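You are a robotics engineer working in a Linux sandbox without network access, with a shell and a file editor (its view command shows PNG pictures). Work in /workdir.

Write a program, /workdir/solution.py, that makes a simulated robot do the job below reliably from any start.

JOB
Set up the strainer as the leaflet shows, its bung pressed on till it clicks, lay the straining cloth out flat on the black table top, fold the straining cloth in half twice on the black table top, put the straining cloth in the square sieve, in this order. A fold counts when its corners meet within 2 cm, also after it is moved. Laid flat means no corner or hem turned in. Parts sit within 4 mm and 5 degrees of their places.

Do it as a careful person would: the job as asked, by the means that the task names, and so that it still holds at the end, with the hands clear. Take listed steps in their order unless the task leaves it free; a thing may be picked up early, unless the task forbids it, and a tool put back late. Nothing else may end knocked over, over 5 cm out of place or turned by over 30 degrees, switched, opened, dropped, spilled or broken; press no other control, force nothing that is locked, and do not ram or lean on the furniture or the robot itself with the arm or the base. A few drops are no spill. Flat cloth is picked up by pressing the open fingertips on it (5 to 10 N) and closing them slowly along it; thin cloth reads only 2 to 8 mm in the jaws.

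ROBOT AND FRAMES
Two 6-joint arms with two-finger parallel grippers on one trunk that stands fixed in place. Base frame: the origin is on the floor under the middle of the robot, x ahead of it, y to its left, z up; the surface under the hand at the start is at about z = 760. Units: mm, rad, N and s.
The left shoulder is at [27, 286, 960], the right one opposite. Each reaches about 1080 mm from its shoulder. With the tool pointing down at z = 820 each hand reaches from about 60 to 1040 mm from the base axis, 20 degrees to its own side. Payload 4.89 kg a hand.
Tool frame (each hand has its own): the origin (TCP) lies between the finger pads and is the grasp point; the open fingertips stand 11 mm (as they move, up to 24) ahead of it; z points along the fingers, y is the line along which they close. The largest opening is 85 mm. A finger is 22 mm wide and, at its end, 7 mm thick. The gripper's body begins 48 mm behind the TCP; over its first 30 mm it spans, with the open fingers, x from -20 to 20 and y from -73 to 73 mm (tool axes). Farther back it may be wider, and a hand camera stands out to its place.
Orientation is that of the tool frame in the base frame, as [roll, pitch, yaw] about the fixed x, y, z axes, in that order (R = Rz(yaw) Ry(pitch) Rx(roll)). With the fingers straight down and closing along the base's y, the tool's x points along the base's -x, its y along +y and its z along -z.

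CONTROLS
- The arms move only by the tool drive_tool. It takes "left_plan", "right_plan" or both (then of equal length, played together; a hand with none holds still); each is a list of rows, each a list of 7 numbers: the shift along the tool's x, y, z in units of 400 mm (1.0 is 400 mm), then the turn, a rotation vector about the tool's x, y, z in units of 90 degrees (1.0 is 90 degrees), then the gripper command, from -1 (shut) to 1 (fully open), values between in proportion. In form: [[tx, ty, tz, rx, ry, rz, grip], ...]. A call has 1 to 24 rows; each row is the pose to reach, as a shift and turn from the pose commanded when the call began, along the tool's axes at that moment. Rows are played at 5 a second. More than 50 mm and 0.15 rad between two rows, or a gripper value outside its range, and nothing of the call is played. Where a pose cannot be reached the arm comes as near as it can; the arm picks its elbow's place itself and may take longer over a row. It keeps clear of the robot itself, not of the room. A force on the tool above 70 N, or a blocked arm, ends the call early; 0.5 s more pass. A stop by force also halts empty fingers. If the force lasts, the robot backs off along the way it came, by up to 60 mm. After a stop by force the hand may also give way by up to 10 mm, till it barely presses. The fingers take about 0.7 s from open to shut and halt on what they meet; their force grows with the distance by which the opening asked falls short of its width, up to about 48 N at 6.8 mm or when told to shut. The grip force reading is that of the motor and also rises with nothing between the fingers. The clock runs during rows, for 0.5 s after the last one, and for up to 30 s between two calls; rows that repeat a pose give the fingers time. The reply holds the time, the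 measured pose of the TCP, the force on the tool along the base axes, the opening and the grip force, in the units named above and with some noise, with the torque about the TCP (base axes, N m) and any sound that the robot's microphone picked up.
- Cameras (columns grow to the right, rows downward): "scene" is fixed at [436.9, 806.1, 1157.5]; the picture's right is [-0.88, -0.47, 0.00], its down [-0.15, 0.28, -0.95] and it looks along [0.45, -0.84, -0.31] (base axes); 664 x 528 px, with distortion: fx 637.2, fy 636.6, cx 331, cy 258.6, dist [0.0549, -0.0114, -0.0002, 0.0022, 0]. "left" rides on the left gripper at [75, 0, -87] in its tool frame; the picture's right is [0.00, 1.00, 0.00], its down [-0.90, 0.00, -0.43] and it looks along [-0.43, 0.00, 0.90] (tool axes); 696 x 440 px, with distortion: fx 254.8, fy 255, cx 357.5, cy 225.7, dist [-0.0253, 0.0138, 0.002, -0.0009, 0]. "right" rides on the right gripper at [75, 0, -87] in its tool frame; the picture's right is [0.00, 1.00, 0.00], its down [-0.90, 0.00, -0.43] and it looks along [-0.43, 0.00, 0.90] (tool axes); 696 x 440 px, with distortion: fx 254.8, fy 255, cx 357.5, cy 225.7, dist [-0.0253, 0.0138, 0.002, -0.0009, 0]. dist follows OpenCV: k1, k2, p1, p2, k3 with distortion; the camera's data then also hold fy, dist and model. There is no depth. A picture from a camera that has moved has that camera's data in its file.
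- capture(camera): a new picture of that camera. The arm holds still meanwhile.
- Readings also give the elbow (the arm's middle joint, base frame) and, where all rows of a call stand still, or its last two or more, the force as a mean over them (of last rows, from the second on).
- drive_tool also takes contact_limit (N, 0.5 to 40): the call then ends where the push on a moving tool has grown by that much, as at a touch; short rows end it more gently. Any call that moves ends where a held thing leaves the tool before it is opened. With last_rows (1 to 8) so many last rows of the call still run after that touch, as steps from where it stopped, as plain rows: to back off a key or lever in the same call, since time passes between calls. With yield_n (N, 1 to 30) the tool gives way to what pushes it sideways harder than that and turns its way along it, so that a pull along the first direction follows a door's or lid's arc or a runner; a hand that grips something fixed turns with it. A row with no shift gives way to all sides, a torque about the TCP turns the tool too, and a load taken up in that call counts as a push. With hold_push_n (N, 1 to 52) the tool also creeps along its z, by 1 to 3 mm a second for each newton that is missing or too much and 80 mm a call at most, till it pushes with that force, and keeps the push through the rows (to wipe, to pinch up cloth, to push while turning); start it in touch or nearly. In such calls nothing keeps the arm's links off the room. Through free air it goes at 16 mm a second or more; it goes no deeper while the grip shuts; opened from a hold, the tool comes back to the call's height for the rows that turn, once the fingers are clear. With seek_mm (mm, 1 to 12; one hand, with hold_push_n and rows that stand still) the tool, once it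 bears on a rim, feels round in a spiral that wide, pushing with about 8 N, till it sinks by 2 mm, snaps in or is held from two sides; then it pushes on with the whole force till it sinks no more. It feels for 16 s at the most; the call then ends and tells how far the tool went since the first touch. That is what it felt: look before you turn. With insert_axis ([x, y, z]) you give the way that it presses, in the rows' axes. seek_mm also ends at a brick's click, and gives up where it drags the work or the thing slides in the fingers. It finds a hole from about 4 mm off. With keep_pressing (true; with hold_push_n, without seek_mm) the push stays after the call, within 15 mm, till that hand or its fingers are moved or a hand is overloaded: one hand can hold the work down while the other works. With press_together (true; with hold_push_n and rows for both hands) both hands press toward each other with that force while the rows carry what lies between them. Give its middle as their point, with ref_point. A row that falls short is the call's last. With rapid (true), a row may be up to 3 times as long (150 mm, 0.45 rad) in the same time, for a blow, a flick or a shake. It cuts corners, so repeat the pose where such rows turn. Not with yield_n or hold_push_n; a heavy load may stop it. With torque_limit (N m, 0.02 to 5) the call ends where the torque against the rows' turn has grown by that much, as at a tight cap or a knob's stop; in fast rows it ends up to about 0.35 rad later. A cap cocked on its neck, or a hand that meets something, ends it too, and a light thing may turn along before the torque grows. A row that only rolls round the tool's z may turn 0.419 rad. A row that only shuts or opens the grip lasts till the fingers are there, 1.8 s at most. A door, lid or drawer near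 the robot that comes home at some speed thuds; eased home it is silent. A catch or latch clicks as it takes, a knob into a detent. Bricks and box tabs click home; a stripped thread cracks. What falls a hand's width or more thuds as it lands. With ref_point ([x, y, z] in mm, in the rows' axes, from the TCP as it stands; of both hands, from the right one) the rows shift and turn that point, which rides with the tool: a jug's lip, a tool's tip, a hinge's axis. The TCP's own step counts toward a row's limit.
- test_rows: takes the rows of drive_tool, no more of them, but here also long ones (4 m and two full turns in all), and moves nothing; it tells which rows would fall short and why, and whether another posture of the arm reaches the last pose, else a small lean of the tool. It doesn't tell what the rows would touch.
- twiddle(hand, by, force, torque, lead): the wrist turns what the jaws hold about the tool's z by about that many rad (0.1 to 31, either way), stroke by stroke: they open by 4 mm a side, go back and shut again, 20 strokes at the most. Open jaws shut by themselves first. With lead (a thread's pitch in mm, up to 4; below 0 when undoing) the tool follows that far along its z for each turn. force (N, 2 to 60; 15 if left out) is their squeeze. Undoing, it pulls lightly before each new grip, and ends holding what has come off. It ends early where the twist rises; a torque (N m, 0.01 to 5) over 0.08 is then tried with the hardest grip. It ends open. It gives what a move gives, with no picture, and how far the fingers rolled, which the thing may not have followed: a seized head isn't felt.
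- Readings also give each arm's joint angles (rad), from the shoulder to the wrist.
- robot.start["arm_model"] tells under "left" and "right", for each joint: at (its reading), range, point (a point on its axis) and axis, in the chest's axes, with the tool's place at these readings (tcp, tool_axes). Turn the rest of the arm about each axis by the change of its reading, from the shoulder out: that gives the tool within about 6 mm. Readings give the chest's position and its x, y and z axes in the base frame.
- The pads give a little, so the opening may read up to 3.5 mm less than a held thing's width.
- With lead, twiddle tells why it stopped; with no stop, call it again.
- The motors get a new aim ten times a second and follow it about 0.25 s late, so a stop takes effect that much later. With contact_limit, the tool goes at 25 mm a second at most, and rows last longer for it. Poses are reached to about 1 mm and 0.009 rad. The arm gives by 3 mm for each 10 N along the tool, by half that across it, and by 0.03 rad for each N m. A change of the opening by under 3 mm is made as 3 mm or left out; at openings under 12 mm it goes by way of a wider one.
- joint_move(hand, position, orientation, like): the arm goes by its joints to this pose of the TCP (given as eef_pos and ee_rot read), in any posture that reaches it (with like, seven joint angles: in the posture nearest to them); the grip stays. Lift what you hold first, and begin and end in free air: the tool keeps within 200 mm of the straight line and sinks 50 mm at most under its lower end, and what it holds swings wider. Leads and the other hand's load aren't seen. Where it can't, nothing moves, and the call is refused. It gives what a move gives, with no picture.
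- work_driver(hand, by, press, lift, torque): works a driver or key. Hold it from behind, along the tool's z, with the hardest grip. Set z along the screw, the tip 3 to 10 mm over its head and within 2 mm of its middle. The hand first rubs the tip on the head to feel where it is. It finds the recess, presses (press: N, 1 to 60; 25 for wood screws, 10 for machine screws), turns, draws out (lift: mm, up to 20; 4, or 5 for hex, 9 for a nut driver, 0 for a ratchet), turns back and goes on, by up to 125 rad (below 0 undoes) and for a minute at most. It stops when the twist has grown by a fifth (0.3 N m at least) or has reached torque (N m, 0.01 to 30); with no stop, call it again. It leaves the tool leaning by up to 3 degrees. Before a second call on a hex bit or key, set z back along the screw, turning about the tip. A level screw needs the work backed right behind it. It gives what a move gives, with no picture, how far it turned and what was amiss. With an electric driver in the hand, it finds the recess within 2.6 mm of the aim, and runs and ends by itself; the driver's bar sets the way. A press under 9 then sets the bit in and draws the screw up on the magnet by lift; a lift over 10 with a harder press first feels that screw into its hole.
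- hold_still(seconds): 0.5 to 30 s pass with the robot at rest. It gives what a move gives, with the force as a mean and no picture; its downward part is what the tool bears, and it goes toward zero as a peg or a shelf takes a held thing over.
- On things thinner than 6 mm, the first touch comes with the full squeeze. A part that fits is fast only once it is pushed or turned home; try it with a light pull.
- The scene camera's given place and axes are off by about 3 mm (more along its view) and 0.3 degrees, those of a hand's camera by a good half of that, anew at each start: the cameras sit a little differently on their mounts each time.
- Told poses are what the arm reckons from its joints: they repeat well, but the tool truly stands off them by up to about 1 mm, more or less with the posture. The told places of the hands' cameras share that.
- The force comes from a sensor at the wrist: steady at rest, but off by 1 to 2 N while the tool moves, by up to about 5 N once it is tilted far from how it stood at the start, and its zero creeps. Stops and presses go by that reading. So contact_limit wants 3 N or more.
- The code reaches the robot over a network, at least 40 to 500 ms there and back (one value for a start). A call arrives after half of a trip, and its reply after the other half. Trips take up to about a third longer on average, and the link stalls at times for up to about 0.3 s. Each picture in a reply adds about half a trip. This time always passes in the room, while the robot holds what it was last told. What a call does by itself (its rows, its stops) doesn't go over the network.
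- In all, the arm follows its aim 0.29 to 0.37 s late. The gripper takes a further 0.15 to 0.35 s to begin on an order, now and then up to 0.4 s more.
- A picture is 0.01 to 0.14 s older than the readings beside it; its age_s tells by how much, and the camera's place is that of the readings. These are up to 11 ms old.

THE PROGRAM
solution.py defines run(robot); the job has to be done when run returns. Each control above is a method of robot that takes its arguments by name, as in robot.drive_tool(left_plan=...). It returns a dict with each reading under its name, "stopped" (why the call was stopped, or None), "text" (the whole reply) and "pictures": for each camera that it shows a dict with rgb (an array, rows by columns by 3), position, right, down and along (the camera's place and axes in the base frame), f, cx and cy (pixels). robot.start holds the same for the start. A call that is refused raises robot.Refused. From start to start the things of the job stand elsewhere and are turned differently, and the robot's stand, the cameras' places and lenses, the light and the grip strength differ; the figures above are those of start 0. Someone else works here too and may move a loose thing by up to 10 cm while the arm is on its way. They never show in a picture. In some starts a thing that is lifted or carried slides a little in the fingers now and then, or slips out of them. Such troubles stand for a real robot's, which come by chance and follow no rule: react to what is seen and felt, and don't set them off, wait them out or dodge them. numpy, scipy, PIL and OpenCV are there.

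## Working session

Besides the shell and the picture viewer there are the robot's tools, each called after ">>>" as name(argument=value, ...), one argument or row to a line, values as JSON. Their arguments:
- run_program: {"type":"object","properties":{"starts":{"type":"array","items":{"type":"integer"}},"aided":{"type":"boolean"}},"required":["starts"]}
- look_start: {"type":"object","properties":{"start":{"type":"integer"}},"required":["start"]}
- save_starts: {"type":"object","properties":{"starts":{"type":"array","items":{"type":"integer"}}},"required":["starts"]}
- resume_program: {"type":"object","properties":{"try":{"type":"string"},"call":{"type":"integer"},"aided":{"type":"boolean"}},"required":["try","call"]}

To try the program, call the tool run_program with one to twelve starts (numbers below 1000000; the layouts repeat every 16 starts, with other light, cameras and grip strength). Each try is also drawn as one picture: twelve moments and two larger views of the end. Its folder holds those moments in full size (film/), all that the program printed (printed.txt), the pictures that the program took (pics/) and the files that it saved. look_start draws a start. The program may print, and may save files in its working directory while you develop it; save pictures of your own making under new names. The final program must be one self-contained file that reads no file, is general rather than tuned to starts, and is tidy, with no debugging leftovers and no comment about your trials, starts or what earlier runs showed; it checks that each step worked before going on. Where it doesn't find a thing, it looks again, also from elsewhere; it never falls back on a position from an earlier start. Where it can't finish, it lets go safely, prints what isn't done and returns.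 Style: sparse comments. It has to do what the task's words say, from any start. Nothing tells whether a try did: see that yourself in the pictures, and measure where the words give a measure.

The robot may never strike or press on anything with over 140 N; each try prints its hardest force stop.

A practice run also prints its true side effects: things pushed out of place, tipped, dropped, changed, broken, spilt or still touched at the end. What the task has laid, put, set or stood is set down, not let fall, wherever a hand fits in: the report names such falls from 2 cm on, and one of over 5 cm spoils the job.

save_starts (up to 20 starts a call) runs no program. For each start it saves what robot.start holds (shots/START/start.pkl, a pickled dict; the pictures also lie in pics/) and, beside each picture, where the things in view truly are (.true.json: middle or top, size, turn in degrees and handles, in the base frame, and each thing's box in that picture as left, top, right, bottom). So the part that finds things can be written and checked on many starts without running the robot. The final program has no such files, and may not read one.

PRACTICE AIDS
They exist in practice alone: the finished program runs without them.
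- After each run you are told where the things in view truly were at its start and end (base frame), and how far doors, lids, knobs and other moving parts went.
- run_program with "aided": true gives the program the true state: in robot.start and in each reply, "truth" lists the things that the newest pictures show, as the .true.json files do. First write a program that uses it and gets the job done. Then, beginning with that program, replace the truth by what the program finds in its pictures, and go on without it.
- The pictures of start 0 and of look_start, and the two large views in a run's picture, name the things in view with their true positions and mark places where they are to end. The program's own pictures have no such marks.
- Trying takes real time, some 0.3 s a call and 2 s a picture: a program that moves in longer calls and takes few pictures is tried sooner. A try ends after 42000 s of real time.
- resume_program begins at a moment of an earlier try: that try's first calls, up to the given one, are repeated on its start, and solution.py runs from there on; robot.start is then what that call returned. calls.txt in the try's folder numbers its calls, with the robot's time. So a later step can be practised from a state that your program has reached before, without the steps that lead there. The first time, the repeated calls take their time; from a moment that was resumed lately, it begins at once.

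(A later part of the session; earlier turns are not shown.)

```bash
cd /workdir; cat dev/e_arms.py dev/g_outline.py
```

```text
# ---------------------------------------------------------------- the arms

def gripper_points(opening):
    """Points on the skin of the gripper and its camera, in the tool's frame."""
    w, tip = opening / 2, tip_length(opening)
    layers = [(tip, 11, w, w + 7), (tip - 22, 12, w, w + 14), (tip - 44, 16, w, w + 26), (tip - 62, 20, 0, max(w + 31, 52))]
    points = [[x, s * y, z] for z, half, inner, outer in layers for s in (-1, 1)
              for x in (-half, 0, half) for y in np.linspace(inner, outer, 3)]
    ring = np.array([toward(a) for a in np.arange(12) * np.pi / 6])
    camera = box_corners((50, 75, 98), (-24, 0, 24), (-72, -115))
    return np.vstack([points, ring * 44 - UP * 75, ring * 46 - UP * 140, ring * 62 - UP * 200, camera])


class Arms:
    def __init__(self, robot, table):
        self.robot, self.table = robot, table
        self.now = robot.start
        self.asked = {h: 85.0 if self.width(h) > 83 else self.width(h) for h in HANDS}
        self.mount = {h: np.zeros(6) for h in HANDS}
        self.load = {h: np.zeros((0, 3)) for h in HANDS}
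        self.sounds = ""
        chest = np.array(robot.start["chest position"], float)
        self.base = {h: chest + robot.start["arm_model"][h]["point"][0] for h in HANDS}

    def pos(self, hand):
        return np.array(self.now[hand + "_eef_pos"], float)

    def rot(self, hand):
        return Rotation.from_euler("xyz", self.now[hand + "_ee_rot"]).as_matrix()

    def width(self, hand):
        return self.now[hand + "_gripper_width"]

    def holds(self, hand):
        squeezes = self.asked[hand] == 0 or self.now[hand + "_grasp_force"] > 8
        return squeezes and self.width(hand) > self.asked[hand] + 0.4

    def tip(self, hand):
        return self.pos(hand) + self.rot(hand)[:, 2] * tip_length(self.width(hand))

    def force(self, hand):
        return np.array(self.now[hand + "_ft_force"], float)

    def torque(self, hand):
        return np.array(self.now[hand + "_wrist_torque"], float)

    def look(self, camera):
        pic = self.robot.capture(camera=camera)["pictures"][camera]
        return View(pic, self.width(camera), self.mount[camera]) if camera in HANDS else View(pic)

    def rest(self, seconds=0.5):
        self.now = self.robot.hold_still(seconds=seconds)

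    def azimuth(self, hand, p, R):
        """The direction of the arm's plane."""
        wrist = p - 242 * R[:, 2] - self.base[hand]
        aside = np.arcsin(min(133 / max(norm(wrist[:2]), 1), 1))
        return bearing(wrist) + (aside if hand == "left" else -aside)

    def slack(self, hand, p, R):
        """How many mm, roughly, the pose lies within the arm's reach; below 0 if outside."""
        wrist = p - 242 * R[:, 2] - self.base[hand]
        azimuth = self.azimuth(hand, p, R)
        out, across = toward(azimuth), toward(azimuth + np.pi / 2)
        elbow_side = wrist - 100 * unit(np.cross(R[:, 2], across))
        span = np.hypot(elbow_side @ out, elbow_side[2])
        twist = abs(wrap(heading_of(R) - azimuth))
        return min(803 - span, span - 200, norm(wrist[:2]) - BODY_CLEAR, 400 * (2.9 - twist))

    def balls(self, hand, p, R):
        """The hand, wrist and forearm as balls: x, y, z and radius."""
        azimuth = self.azimuth(hand, p, R)
        out, across = toward(azimuth), toward(azimuth + np.pi / 2)
        wrist = p - 242 * R[:, 2]
        link = wrist - 104 * unit(np.cross(R[:, 2], across))
        cuff = link + across * (135 if hand == "left" else -135)
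        reach = cuff - self.base[hand]
        rise = np.arctan2(reach[2], reach @ out) + np.arccos(min((norm(reach) ** 2 + 26961) / (850 * norm(reach)), 1))
        elbow = self.base[hand] + 425 * (out * np.cos(rise) + UP * np.sin(rise))
        camera = p + R @ CAMERA_AT
        parts = [(p + R @ [0, 22, 0], p + R @ [0, -22, 0], 14), (p + R @ [0, 48, -55], p + R @ [0, -48, -55], 26),
                 (camera, camera, 24), (p - 95 * R[:, 2], wrist - 20 * R[:, 2], 43),
                 (wrist, link, 45), (link, cuff, 45), (cuff, elbow, 46)]
        return np.vstack([np.linspace(np.r_[a, r], np.r_[b, r], int(norm(b - a) / 25) + 2) for a, b, r in parts])

    def gap(self, poses):
        """The least distance between the arms; a hand without a pose stays where it is."""
        a, b = (self.balls(h, *poses.get(h, (self.pos(h), self.rot(h)))[:2]) for h in HANDS)
        return float((np.linalg.norm(a[:, None, :3] - b[:, :3], axis=2) - a[:, None, 3] - b[:, 3]).min())

    def least_gap(self, paths):
        return min(self.gap(dict(zip(paths, poses))) for poses in zip(*paths.values()))

    def clearance(self, p, R, points, heights):
        world = p + points @ R.T
        return float((world[:, 2] - self.table.grid.value(heights, world, TABLE)).min())

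    def plans(self, paths):
        plans = {}
        for hand, path in paths.items():
            p0, R0, rotvec, rows = self.pos(hand), self.rot(hand), np.zeros(3), []
            for p, R, opening in path:
                short = Rotation.from_matrix(R0.T @ R).as_rotvec()
                rotvec = min((short, short - 2 * np.pi * unit(short)), key=lambda v, last=rotvec: norm(v - last))
                rows.append(np.r_[R0.T @ (p - p0) / 400, rotvec / (np.pi / 2), np.clip(opening / 42.5 - 1, -1, 1)].tolist())
            plans[hand + "_plan"] = rows
        return plans

    def reaches(self, ways):
        """Whether the hands can go through these waypoints together."""
        paths = self.rows(ways, 40.0, 0.16)
        if self.least_gap(paths) < min(ARM_GAP - 6, self.gap({}) - 1):
            return False
        count = max(len(path) for path in paths.values())
        picks = np.unique(np.linspace(0, count - 1, 24).round().astype(int))
        try:
            reply = self.robot.test_rows(**self.plans({h: [path[k] for k in picks] for h, path in paths.items()}))
        except self.robot.Refused:
            return False
        return "fall short" not in reply["text"]

    def play(self, paths, **options):
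        """Runs lists of (position, rotation, opening). True if a touch ended them."""
        count = max(len(path) for path in paths.values())
        for first in range(0, count, 24):
            part = {hand: [path[min(k, len(path) - 1)] for k in range(first, min(first + 24, count))]
                    for hand, path in paths.items()}
            plans = self.plans(part)
            self.asked.update({hand: rows[-1][2] for hand, rows in part.items()})
            try:
                self.now = self.robot.drive_tool(**plans, **options)
            except self.robot.Refused as refusal:
                self.rest()
                raise Mishap(f"a move was refused: {refusal}")
            self.sounds += " ".join(line for line in self.now["text"].splitlines() if line.startswith("heard"))
            why = self.now["stopped"]
            if why and ("as much as was asked" in why or "seek_mm" in options):
                return True
            if why:
                raise (Slipped if "left the tool" in why else Mishap)(why)
            for hand, path in paths.items():
                goal = path[min(first + 24, len(path)) - 1][0]
                if any(key.startswith(hand + " hand out of reach") for key in self.now) and norm(self.pos(hand) - goal) > 10:
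                    raise Mishap(f"the {hand} hand can't get there")
        return False

    def rows(self, ways, step, angle=0.13):
        """Even rows through each hand's waypoints (position, rotation, opening); None keeps a value."""
        paths = {hand: [] for hand in ways}
        last = {hand: (self.pos(hand), self.rot(hand), self.asked[hand]) for hand in ways}
        for stage in zip(*ways.values()):
            legs, count = {}, 1
            for hand, way in zip(ways, stage):
                p0, R0, _ = last[hand]
                way = (*way, None, None)[:3]
                p, R, opening = (old if new is None else new for old, new in zip(last[hand], way))
                p = np.asarray(p, float)
                a0, a1 = self.azimuth(hand, p0, R0), self.azimuth(hand, p, R)
                swing = wrap(heading_of(R) - a1) - wrap(heading_of(R0) - a0) + wrap(a1 - a0)
                tilt = Rotation.from_matrix(R0.T @ turn(-UP * swing) @ R).as_rotvec()
                legs[hand], last[hand] = (p0, R0, p, swing, tilt, opening), (p, R, opening)
                count = max(count, norm(p - p0) / step, np.hypot(swing, norm(tilt)) / angle)
            count = int(np.ceil(count))
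            for hand, (p0, R0, p, swing, tilt, opening) in legs.items():
                paths[hand] += [(p0 + (p - p0) * f, turn(UP * swing * f) @ R0 @ turn(tilt * f), opening)
                                for f in np.arange(1, count + 1) / count]
        return paths

    def move_all(self, ways, step=44.0, **options):
        return self.play(self.rows(ways, step), **options)

    def move(self, hand, p=None, R=None, opening=None, step=44.0, **options):
        return self.move_all({hand: [(p, R, opening)]}, step, **options)

    def settle(self, hand, p, R):
        for _ in range(3):
            if norm(self.pos(hand) - p) < 0.45 and Rotation.from_matrix(R.T @ self.rot(hand)).magnitude() < 0.0025:
                return
            self.move(hand, p, R)

    def jaws(self, hand, opening):
        self.play({hand: [(self.pos(hand), self.rot(hand), opening)] * 3})

    def route(self, hand, p, R, opening=None, margin=18.0):
        """Waypoints up, across at the least height that clears everything, and down."""
        p0, R0 = self.pos(hand), self.rot(hand)
        opening = self.asked[hand] if opening is None else opening
        points = np.vstack([gripper_points(max(opening, self.width(hand))), self.load[hand]])
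        heights = self.table.heights(margin=12)
        level = self.rows({hand: [(at(p, p0[2]), R)]}, 20.0)[hand]
        z = p0[2] + margin - min(self.clearance(q, Q, points, heights) for q, Q, _ in level + [(p0, R0, 0)])
        if z <= min(p0[2], p[2]):
            return [(p0, R0), (p, R, opening), (p,)]
        return [(at(p0, max(z, p0[2])), R0), (at(p, max(z, p[2])), R, opening), (p,)]

    def travel(self, hand, p, R, opening=None, step=44.0):
        self.give_way(OTHER[hand], p)
        self.move_all({hand: self.route(hand, p, R, opening)}, step)
        if norm(self.pos(hand) - p) > 4:
            self.move(hand, p, R, step=step)
        if norm(self.pos(hand) - p) > 8:
            raise Mishap(f"the {hand} hand doesn't get to its place")

    def home(self, hand):
        return at(self.base[hand] + [380, 40 if hand == "left" else -40, 0], TABLE + 270), down()

    def park(self, hand):
        if norm(self.pos(hand) - self.home(hand)[0]) > 20:
            self.move_all({hand: self.route(hand, *self.home(hand), margin=40)})

    def give_way(self, hand, p):
        """Parks an idle hand that is near where the other one is going."""
        side = 1 if hand == "left" else -1
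        inner = min(side * self.pos(hand)[1], side * self.base[hand][1])
        if not self.holds(hand) and inner - max(side * p[1], side * self.pos(OTHER[hand])[1]) < 330:
            self.park(hand)

    def eye_pose(self, hand, target, heading, height, ahead, lean=0.0):
        """A pose with the camera so far over and behind the target, or as near to that as is safe."""
        heights, points = self.table.heights(margin=12), gripper_points(85)
        inward = unit(at(self.base[hand] - target, 0))
        for back in np.arange(0, 260, 15.0):
            R = down(heading, lean)
            p = target + UP * height - toward(heading) * ahead + inward * back - R @ CAMERA_AT
            if self.slack(hand, p, R) > 0 and self.clearance(p, R, points, heights) > 25:
                return p, R
        return None

    def inspect(self, hand, target, heading, height, ahead, opening=85.0):
        for change in (0, 0.5, -0.5, 1.0, -1.0, np.pi):
            pose = self.eye_pose(hand, np.asarray(target, float)[:3], heading + change, height, ahead)
            if pose is not None:
                self.travel(hand, *pose, opening)
                return self.look(hand)
        raise Mishap(f"the {hand} hand can't look there")



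# ---------------------------------------------------------------- the cloth in pictures

def fit_line(points):
    """A point on the line through points, and its direction from the first to the last."""
    middle = points.mean(0)
    d = np.linalg.svd(points - middle, full_matrices=False)[2][0]
    return middle, d * np.sign(d @ (points[-1] - points[0]))


def cross(a, b):
    return a[..., 0] * b[..., 1] - a[..., 1] * b[..., 0]


def crossing(a, b):
    return a[0] + a[1] * cross(b[0] - a[0], b[1]) / (cross(a[1], b[1]) or 1e-9)


class Corner:
    """A point of the outline where it turns sharply, and how much it looks like one of the cloth's own corners."""

    def __init__(self, outline, index):
        self.index = index
        runs = [outline.stretch(index, index + s * 160) for s in (1, -1)]
        lines = [fit_line(run[3:20]) for run in runs]
        self.tip, self.blunt = outline.points[index], norm(crossing(*lines) - outline.points[index])
        if self.blunt < 12:
            self.tip = (self.tip + crossing(*lines)) / 2
        self.angle = np.degrees(np.arccos(np.clip(lines[0][1] @ lines[1][1], -1, 1)))
        self.hems = [at(d, 0) for _, d in lines]
        self.inward = unit(sum(self.hems))
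        self.straight = []
        for run, (middle, d) in zip(runs, lines):
            off = np.abs(cross(run - middle, d)) - 0.08 * np.linalg.norm(run - self.tip, axis=1)
            self.straight.append(outline.SPACING * (3 + np.argmax(np.r_[off[3:] > 1.5, True])))
        inside = self.tip + np.array([a * lines[0][1] + b * lines[1][1]
                                      for a in range(6, 50, 3) for b in range(6, 56 - a, 3)])
        inside = np.c_[inside, np.full(len(inside), TABLE + 2)]
        levels = [np.log(v.sample(v.grey, inside) + 10) for v in outline.views if v.sees(inside).all()]
        self.rough = np.mean([level.std() for level in levels]) if levels else 0.1
        self.quality = np.exp(-0.5 * ((self.angle - 90) / 16) ** 2 - max(self.blunt - 3, 0) / 8 - self.rough / 0.15)
        self.quality *= np.clip(min(self.straight) / 70, 0.4, 1)


class Outline:
    """The cloth's outline on a level, as evenly spaced points, anticlockwise."""

    SPACING = 2.0

    def __init__(self, views, grid, blob, unknown):
        self.views = views
        contour = max(cv2.findContours(blob.astype(np.uint8), cv2.RETR_EXTERNAL, cv2.CHAIN_APPROX_NONE)[0], key=len)
        points = ndimage.gaussian_filter1d(grid.place(contour[:, 0, ::-1]), 1.0, axis=0, mode="wrap")
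        self.area = cross(points, np.roll(points, -1, 0)).sum() / 2
        points, self.area = points[::int(np.sign(self.area))], abs(self.area)
        way = np.r_[0, np.cumsum(np.linalg.norm(np.diff(points, axis=0), axis=1))]
        self.points = np.stack([np.interp(np.arange(0, way[-1], self.SPACING), way, c) for c in points.T], 1)
        self.cut = grid.value(morph(unknown, cv2.MORPH_DILATE, 3), self.points, True)
        self.middle = (self.points.min(0) + self.points.max(0)) / 2

    @classmethod
    def find(cls, views, zones, masks, near, z=TABLE + 2):
        grid = Grid(near[:2] - 450, near[:2] + 450, 1.25)
        plane = grid.plane(z)
        seen = np.array([v.sample((zone & (v.clear > 0)).astype(np.uint8) * 255, plane) > 250 for v, zone in zip(views, zones)])
        hit = np.array([v.sample(mask.astype(np.uint8) * 255, plane) > 127 for v, mask in zip(views, masks)])
        found = blobs(morph((hit | ~seen).all(0) & seen.any(0), cv2.MORPH_OPEN, 1), 4000 / grid.step ** 2)
        return cls(views, grid, found[0], ~seen.any(0)) if found else None

    def stretch(self, first, last):
        return self.points[np.arange(first, last, 1 if last > first else -1) % len(self.points)]

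    def corners(self):
        ahead, behind = (np.roll(self.points, s * 12, 0) - self.points for s in (-1, 1))
        inner = np.arctan2(cross(ahead, behind), (ahead * behind).sum(1)) % (2 * np.pi)
        sharpest = (inner == ndimage.minimum_filter1d(inner, 21, mode="wrap")) & (inner < np.radians(145))
        return [Corner(self, i) for i in np.flatnonzero(sharpest & ~ndimage.maximum_filter1d(self.cut, 15, mode="wrap"))]

    def hem(self, corner, sense):
        """The outline from a corner on, for as long as it runs without a kink."""
        run = self.stretch(corner.index, corner.index + sense * 165)
        heading = np.unwrap(np.arctan2(*(run[8:] - run[:-8]).T[::-1]))
        kink = np.abs(heading[8:] - heading[:-8]) > 0.5
        kink |= np.abs(heading[8:] - heading[4]) > 0.8
        kink[:6] = False
        return run[:10 + np.argmax(np.r_[kink, True])]

    def to_bulge(self, corner, rng):
        """The outline from a corner to a place that stands well out to one side of it."""
        offsets = self.points - corner.tip
        score = np.abs(cross(offsets, unit(offsets.mean(0)))) + 25 * np.sign(cross(offsets, offsets.mean(0))) * rng.normal()
        score -= np.maximum(np.abs(np.linalg.norm(offsets, axis=1) - rng.uniform(170, 250)) - 30, 0)
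        count = int(wrap(np.argmax(score) - corner.index, len(self.points)))
        return self.stretch(corner.index, corner.index + np.sign(count) * max(abs(count) + 13, 40))

    def steps(self, a, b):
        return int(wrap(b.index - a.index, len(self.points)))

    def between(self, a, b):
        """The outline's length between two corners, the shorter way round, and how far it strays from straight."""
        run = self.stretch(a.index, a.index + self.steps(a, b))
        return len(run) * self.SPACING, np.abs(cross(run - a.tip, unit(b.tip - a.tip))).max()

    def quad(self):
        """The four corners of the best quadrilateral, how far the outline misses each, and its worst stray."""
        box = cv2.boxPoints(cv2.minAreaRect(self.points.astype(np.float32)))
        box = box[np.argsort([bearing(c - box.mean(0)) for c in box])]
        ends = [int(np.argmax(self.points @ (unit(c - box[k - 1]) + unit(c - box[(k + 1) % 4])))) for k, c in enumerate(box)]
        sides = [self.stretch(a, a + max((b - a) % len(self.points), 12)) for a, b in zip(ends, np.roll(ends, -1))]
        lines = [[fit_line(part) for part in (side[4:][:len(side) // 3 + 2], side[:-4][-len(side) // 3 - 2:])] for side in sides]
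        corners = np.array([crossing(lines[k - 1][1], lines[k][0]) for k in range(4)])
        blunt = np.array([np.linalg.norm(self.points - c, axis=1).min() for c in corners])
        stray = max(np.abs(cross(side - corners[k], unit(corners[(k + 1) % 4] - corners[k]))).max() for k, side in enumerate(sides))
        return corners, blunt, stray


def side_lengths(corners):
    return np.linalg.norm(np.roll(corners, -1, 0) - corners, axis=1)
```

```bash
cd /workdir; sed -n 1,300p dev/h_cloth.py
```

```text
# ---------------------------------------------------------------- the cloth

def on_tips(tip, R, opening=0.0):
    """The tool's position with the lowest edge of its fingertips at the height of tip, about that point."""
    return tip - R[:, 2] * tip_length(opening) + UP * (11 * abs(R[2, 0]) + (8 + opening / 2) * abs(R[2, 1]))


@dataclass
class Spot:
    """Where to pinch. The fingers close across the ridge, and the one on the side of still stays in place."""

    place: np.ndarray
    ridge: np.ndarray
    opening: float
    hem: np.ndarray = None
    still: np.ndarray = None
    cost: float = 0.0
    slant: np.ndarray = (0.0, 0.0, 0.0)
    hand: str = None


class Job(Strainer):
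    """Spreads the cloth, folds it twice and lays it in the sieve."""

    def __init__(self, robot):
        super().__init__(robot)
        self.folds = self.setbacks = self.near_misses = self.stalls = 0
        self.smoothed = self.widest = self.allowance = 0.0
        self.held, self.brushed = [], False
        self.spots, self.stills = {}, {}
        self.crease, self.near_sieve = np.zeros(3), False
        self.rng = np.random.default_rng(0)
        self.cloth = np.array([600.0, 50.0, TABLE])

    # ------------------------------------------------------------ looking

    def outline_in(self, views):
        zones = [self.table.zone(v, ("board",)) for v in views]
        outline = Outline.find(views, zones, [cloth_mask(v, zone) for v, zone in zip(views, zones)], self.cloth)
        if outline is not None:
            self.cloth = at(outline.middle, TABLE)
            self.table.mark("cloth", outline.points, CLOTH_HEAP)
        return outline

    def see_cloth(self):
        """The cloth's outline from above, through both hands' cameras."""
        arms = self.arms
        for attempt in range(4):
            aim = self.cloth
            poses = {h: arms.eye_pose(h, aim + [0, s * 115, 0], 0.0, 440, 95) for h, s in zip(HANDS, (1, -1))}
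            poses = {h: pose or arms.home(h) for h, pose in poses.items()}
            arms.move_all({h: arms.route(h, *pose, 85.0) for h, pose in poses.items()})
            _S["tag"] = "see"
            outline = self.outline_in([arms.look(h) for h in HANDS])
            if outline is None:
                self.cloth = np.array([600.0, 50.0, TABLE])
                self.outline_in(self.overview(self.rng.uniform(-40, 40)))
            elif not outline.cut.any() or norm(self.cloth - aim) < 30 or attempt == 3:
                return outline
        raise Mishap("the cloth can't be seen on the table")

    # ------------------------------------------------------------ moves

    def ground(self, q):
        board = morph(self.table.things["board"][0], cv2.MORPH_DILATE, 8)
        return TABLE + RAIL_HEIGHT * float(self.table.grid.value(board, q)[0])

    def poses_over(self, hand, spot, heights):
        arms, points = self.arms, gripper_points(spot.opening)
        place = spot.place + UP * (self.ground(spot.place) - TABLE)
        for flip, lean in itertools.product((0, np.pi), (0, 0.15, 0.3, -0.15, -0.3)):
            R = turn(spot.slant) @ down(bearing(spot.ridge) + flip, lean)
            p = on_tips(place, R, spot.opening)
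            if arms.slack(hand, p, R) > 0 and arms.clearance(p, R, points, heights) > -1:
                strain = abs(wrap(heading_of(R) - arms.azimuth(hand, p, R))) + 3 * abs(lean) + norm((p - arms.base[hand])[:2]) / 50
                yield hand, p, R, spot, spot.cost + strain + 5 * (spot.hand == OTHER[hand])

    def reach_for(self, *plans, hands=HANDS, within=()):
        """Brings the hands over the cloth by the first plan that works. A plan gives each hand some spots to choose from."""
        arms = self.arms
        heights = self.table.heights(("cloth", "board", *within), 8)
        for plan in plans:
            options = [option for order in itertools.permutations(hands, len(plan)) for option in itertools.product(*(
                [pose for spot in spots for pose in self.poses_over(hand, spot, heights)] for hand, spots in zip(order, plan)))]
            costs = [sum(cost for *_, cost in option) + self.rng.normal() * self.setbacks for option in options]
            for option in (options[k] for k in np.argsort(costs)[:300]):
                poses = {hand: (p, R) for hand, p, R, *_ in option}
                if len(poses) == 1:
                    arms.give_way(OTHER[option[0][0]], option[0][1])
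                if arms.gap({hand: (p + self.shift(spot, R, spot.opening), R) for hand, p, R, spot, _ in option}) < ARM_GAP:
                    continue
                ways = {hand: arms.route(hand, p + UP * 60, R, spot.opening) for hand, p, R, spot, _ in option}
                if arms.reaches({hand: way + [(poses[hand][0] + UP * 10,)] for hand, way in ways.items()}):
                    log("plan", [k for k, q in enumerate(plans) if q is plan], [(hand, spot.place[:2].round(), spot.cost) for hand, _, _, spot, _ in option])
                    arms.move_all(ways)
                    self.spots = {hand: spot for hand, _, _, spot, _ in option}
                    self.stills = {hand: R.T @ self.shift(spot, R, 1) for hand, _, R, spot, _ in option}
                    return poses
        raise Mishap("no way to reach the cloth")

    @staticmethod
    def shift(spot, R, closed):
        """How the hand moves while the fingers close by so much."""
        return np.zeros(3) if spot.still is None else R[:, 1] * np.sign(R[:, 1] @ spot.still) * closed / 2

    def touch(self, poses):
        self.arms.move_all({h: [(p + UP * 14, R)] for h, (p, R) in poses.items()}, 25.0)
        self.arms.move_all({h: [(p - UP * 8, R)] for h, (p, R) in poses.items()}, 4.0, contact_limit=4)

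    def press(self, openings, force):
        """Runs each hand's fingers through some openings while their tips bear on the cloth."""
        arms, paths = self.arms, {}
        for hand, steps in openings.items():
            p, R = arms.pos(hand), arms.rot(hand)
            closed = steps[0] - np.r_[steps[0], steps[:-1]]
            # Rows that don't move would each wait for the fingers.
            paths[hand] = [(p + R @ self.stills[hand] * closed[k] + R[:, 0] * 0.3 * (k % 2) * (k < len(steps) - 2), R, opening)
                           for k, opening in enumerate(steps)]
        arms.play(paths, hold_push_n=force)

    def pinch(self, poses):
        arms = self.arms
        self.touch(poses)
        for _ in range(4):
            first = {h: min(self.spots[h].opening, round(arms.width(h) + 2)) for h in poses}
            closing = np.arange(max(first.values()) - 4, 12.5, -4)
            try:
                self.press({h: np.minimum([85] * 4 + list(closing) + [0] * 5, first[h] * (first[h] > 12)) for h in poses}, 7)
                arms.move_all({h: [(arms.pos(h) + UP * 10,)] for h in poses})
                break
            except Slipped:
                continue
        log("pinched", [(h, arms.width(h)) for h in poses])
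        if not all(arms.holds(h) for h in poses):
            self.unpinch(poses)
            raise Mishap("the fingers didn't get hold of the cloth")

    def check_hold(self, hands):
        if not all(self.arms.holds(h) for h in hands):
            raise Slipped("the cloth isn't in the fingers")

    def unpinch(self, hands, force=4):
        """Sets a pinch down and opens it along the table, which takes its pleat out."""
        arms = self.arms
        widest = {h: max(self.spots[h].opening + 4, 44) for h in hands}
        opening = np.arange(13, max(widest.values()), 4.0)
        with suppress(Slipped):
            arms.move_all({h: [(arms.pos(h) - UP * 25,)] for h in hands}, 4.0, contact_limit=4)
            self.press({h: np.minimum([0] * 3 + list(opening) + [85] * 3, widest[h]) for h in hands}, force)
        if min(arms.width(h) for h in hands) < 40:
            arms.play({h: [(arms.pos(h), arms.rot(h), widest[h])] * 3 for h in hands})
        arms.move_all({h: [(arms.pos(h) + UP * 70,)] for h in hands}, 15.0)

    def runway(self, size, lead_in, yaws, near=(520.0, 30.0), leans=(0.0,)):
        """The middle of the best place for laying down a rectangle, the direction in which to draw it, and the hands' last lean."""
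        table, grid = self.table, self.table.grid
        free = table.room(("cloth",)).astype(np.float32)
        tall = table.heights(("cloth", "board"), 10) > TABLE
        unsafe = tall | ~table.top & (grid.xy[..., 0] > table.edge + 20)
        cost = 0.05 * np.linalg.norm(grid.xy - near, axis=2)
        half = norm(size) / 2 + max(lead_in, 50) + grid.step
        window = Grid((-half, -half), (half, half), grid.step)

        def share(mask, ahead, yaw, length, width):
            kernel = window.polygon(square(toward(yaw) * ahead, yaw, length, width))
            return cv2.filter2D(mask.astype(np.float32), -1, kernel / kernel.sum())

        best = None
        for k, yaw in enumerate(yaws):
            body = window.polygon(square((0, 0), yaw, *size)).astype(np.uint8)
            score = np.minimum(cv2.erode(free, body), 45) - 600 * share(free == 0, 0, yaw, *size) - cost - 2 * k
            score -= 60 * share(unsafe, -(size[0] + lead_in) / 2, yaw, lead_in, size[1])
            score -= 200 * share(tall, size[0] / 2 - 20, yaw, 90, size[1] + 40)
            for lean in leans:
                wrists = square(toward(yaw) * (size[0] / 2 - 14 + 266 * np.sin(lean)), yaw, 0, size[1] - 50)
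                room = np.min([np.linalg.norm(grid.xy + w - base[:2], axis=2) for w in wrists[1:3] for base in self.arms.base.values()], 0)
                total = score - 3 * np.maximum(BODY_CLEAR + 12 - room, 0) - 100 * (leans[0] - lean)
                cell = np.unravel_index(np.argmax(total), grid.shape)
                if best is None or total[cell] > best[0]:
                    best = total[cell], at(grid.place(cell), TABLE), toward(yaw), lean
        return best[1:]

    def apart(self, tips, uprights, lean=0.0):
        """Poses on these fingertips, leaning away from each other by so much."""
        poses = {}
        for hand in HANDS:
            R = turn(np.cross(UP, unit(at(tips[hand] - tips[OTHER[hand]], 0))) * lean) @ uprights[hand]
            poses[hand] = on_tips(tips[hand], R), R
        return poses

    def spaced(self, stages):
        """Waypoints through stages of (fingertips, rotations), with the least lean that keeps the arms apart."""
        for lean in (0, 0.1, 0.2, 0.3, 0.4):
            poses = [self.apart(*stage, lean) for stage in stages]
            if min(self.arms.gap(pose) for pose in poses) > ARM_GAP:
                break
        return {hand: [pose[hand] for pose in poses] for hand in HANDS}

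    def hang_pair(self, start, way, most):
        """Lifts the cloth to hang from both hands at start, taut and across the way. Returns their grips."""
        arms = self.arms
        span = norm(arms.tip("left") - arms.tip("right")) - 8
        middle = (arms.tip("left") + arms.tip("right")) / 2
        line = unit(at(arms.tip("left") - arms.tip("right"), 0))
        across = np.cross(UP, way) * np.sign(np.cross(UP, way)[1])
        swing = wrap(bearing(across) - bearing(line))
        swings = {}
        for h, s in zip(HANDS, (1, -1)):
            now, there = arms.azimuth(h, arms.pos(h), arms.rot(h)), arms.azimuth(h, start + s * across * 100, down())
            twist = wrap(heading_of(arms.rot(h)) - now) + wrap(now - there)
            swings[h] = np.clip(twist + swing + wrap(bearing(-s * line) - bearing(self.spots[h].hem)), -2.6, 2.6) - twist

        def stage(carried, lifted, turned, span):
            centre = at(middle + (start - middle) * carried, middle[2] + (start[2] - middle[2]) * lifted)
            return ({h: centre + s * turn(UP * swing * turned) @ line * span / 2 for h, s in zip(HANDS, (1, -1))},
                    {h: down(heading_of(arms.rot(h)) + swings[h] * turned) for h in HANDS})

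        early = np.interp(middle[0] - start[0], [100, 250], [0, 0.4])
        shares = (early, 0.6, 0), (0.5, 0.8, 0.25), (0.7, 1, 0.5), (0.85, 1, 0.75), (1, 1, 1)
        taut = stage(1, 1, 1, max(most, span + 20))
        ways = self.spaced([stage(*share, span) for share in shares] + [taut])
        arms.move_all({h: way[:-1] for h, way in ways.items()}, 20.0)
        self.check_hold(HANDS)
        arms.move_all({h: way[-1:] for h, way in ways.items()}, 3.0, contact_limit=3.5)
        span = norm(arms.tip("left") - arms.tip("right")) - 6
        log("span", span)
        peek(self, "hang")
        return {h: (s * across * span / 2, taut[1][h]) for h, s in zip(HANDS, (1, -1))}

    @staticmethod
    def swing(hang):
        """Stages (behind its end, height) of a lay that swings the cloth back first, so that no hem is tucked under."""
        back, top = 0.73 * hang + 98, 1.1 * hang + 21
        return [(0.46 * hang + 36, top), (back, top), (back, top), (back - 105, top - 85),
                (0.45 * hang - 30, 0.75 * hang - 68), (0.15 * hang + 12, 0.2 * hang), (0, 5)]

    @staticmethod
    def over_edge(hang, edge):
        """Stages of a lay that draws the cloth in over the table's edge, which lies so far behind its end."""
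        return [(edge - 170, hang + 26), (edge + 45, hang + 26), (edge + 45, hang - 80), (edge - 150, 95), (55, 42), (0, 5)]

    def lay(self, grips, stages, end, way, leans, rapid=True):
        """Lays the hanging cloth down, where the hands stay clear of things. leans: how far the fingers point back at first and at last."""
        arms = self.arms
        heights, points = self.table.heights(("cloth",), 6), gripper_points(46)
        heights[heights <= TABLE] -= 20
        leans = np.interp(range(len(stages)), [2, len(stages) - 1], leans)
        for scale, shift in itertools.product((1, 0.85, 0.7), (0, 15, -15, 30, -30, 50, -50)):
            place = end + np.cross(UP, way) * shift
            ways = self.spaced([({h: place - way * behind + UP * height + offset * scale for h, (offset, _) in grips.items()},
                                 {h: turn(np.cross(UP, way) * lean) @ R for h, (_, R) in grips.items()})
                                for (behind, height), lean in zip(stages, leans)])
            if min(arms.clearance(p, R, points, heights) for poses in ways.values() for p, R in poses) > 0:
                break
        else:
            raise Mishap("no room to lay the cloth down")
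        log("lay", place[:2].round(), way[:2], scale, shift)
        arms.move_all({hand: way[:1] for hand, way in ways.items()}, 20.0)
        arms.rest(1.0)
        self.check_hold(HANDS)
        if rapid:
            arms.play(arms.rows({hand: way[1:-1] for hand, way in ways.items()}, 149.0, 0.44), rapid=True)
        else:
            arms.move_all({hand: way[1:-1] for hand, way in ways.items()}, 16.0)
        arms.move_all({hand: way[-1:] for hand, way in ways.items()}, 12.0)
        self.check_hold(HANDS)
        return place

    def draw_out(self, hand):
        """Draws the cloth out long from one hand, which brings a corner out at its far end."""
        arms = self.arms
        arms.move(OTHER[hand], at(arms.pos(OTHER[hand]), max(arms.pos(OTHER[hand])[2], TABLE + 150)), opening=50.0)
        arms.park(OTHER[hand])
        side = 1 if hand == "left" else -1
        self.cloth, way, _ = self.runway((440, 200), 110, side * np.radians([120, 140, 100, 160, 80, 60]))
        end, path = self.cloth + way * 170, []
        for behind, height, lean in ((490, 430, 0.8), (360, 350, 0.8), (32, 26, 0), (0, 6, 0)):
            R = turn(np.cross(UP, way) * lean) @ down(bearing(-way))
            path.append((on_tips(end - way * behind + UP * height, R), R))
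        arms.move(hand, at((2 * arms.pos(hand) + path[0][0]) / 3, max(arms.pos(hand)[2], TABLE + 280)), step=25.0)
        arms.move_all({hand: path[:1]}, 25.0)
        self.check_hold([hand])
        arms.move_all({hand: path[1:]}, 18.0)
        self.unpinch([hand])

    def put_cloth_down(self):
        arms = self.arms
        hands = [h for h in HANDS if arms.holds(h)]
        if len(hands) == 1:
            self.draw_out(hands[0])
        elif hands:
            middle = (arms.tip("left") + arms.tip("right")) / 2
            offsets = {h: at(arms.tip(h) - middle, 0) for h in hands}
            self.cloth = self.runway(2 * np.abs(offsets["left"][:2]) + 160, 10, [0.0], middle[:2])[0]
            arms.move_all({h: [(at(arms.pos(h) + self.cloth - middle, arms.pos(h)[2]),),
                               (on_tips(self.cloth + offsets[h] + UP * 20, arms.rot(h)),)] for h in hands}, 20.0)
            self.unpinch(hands)
```

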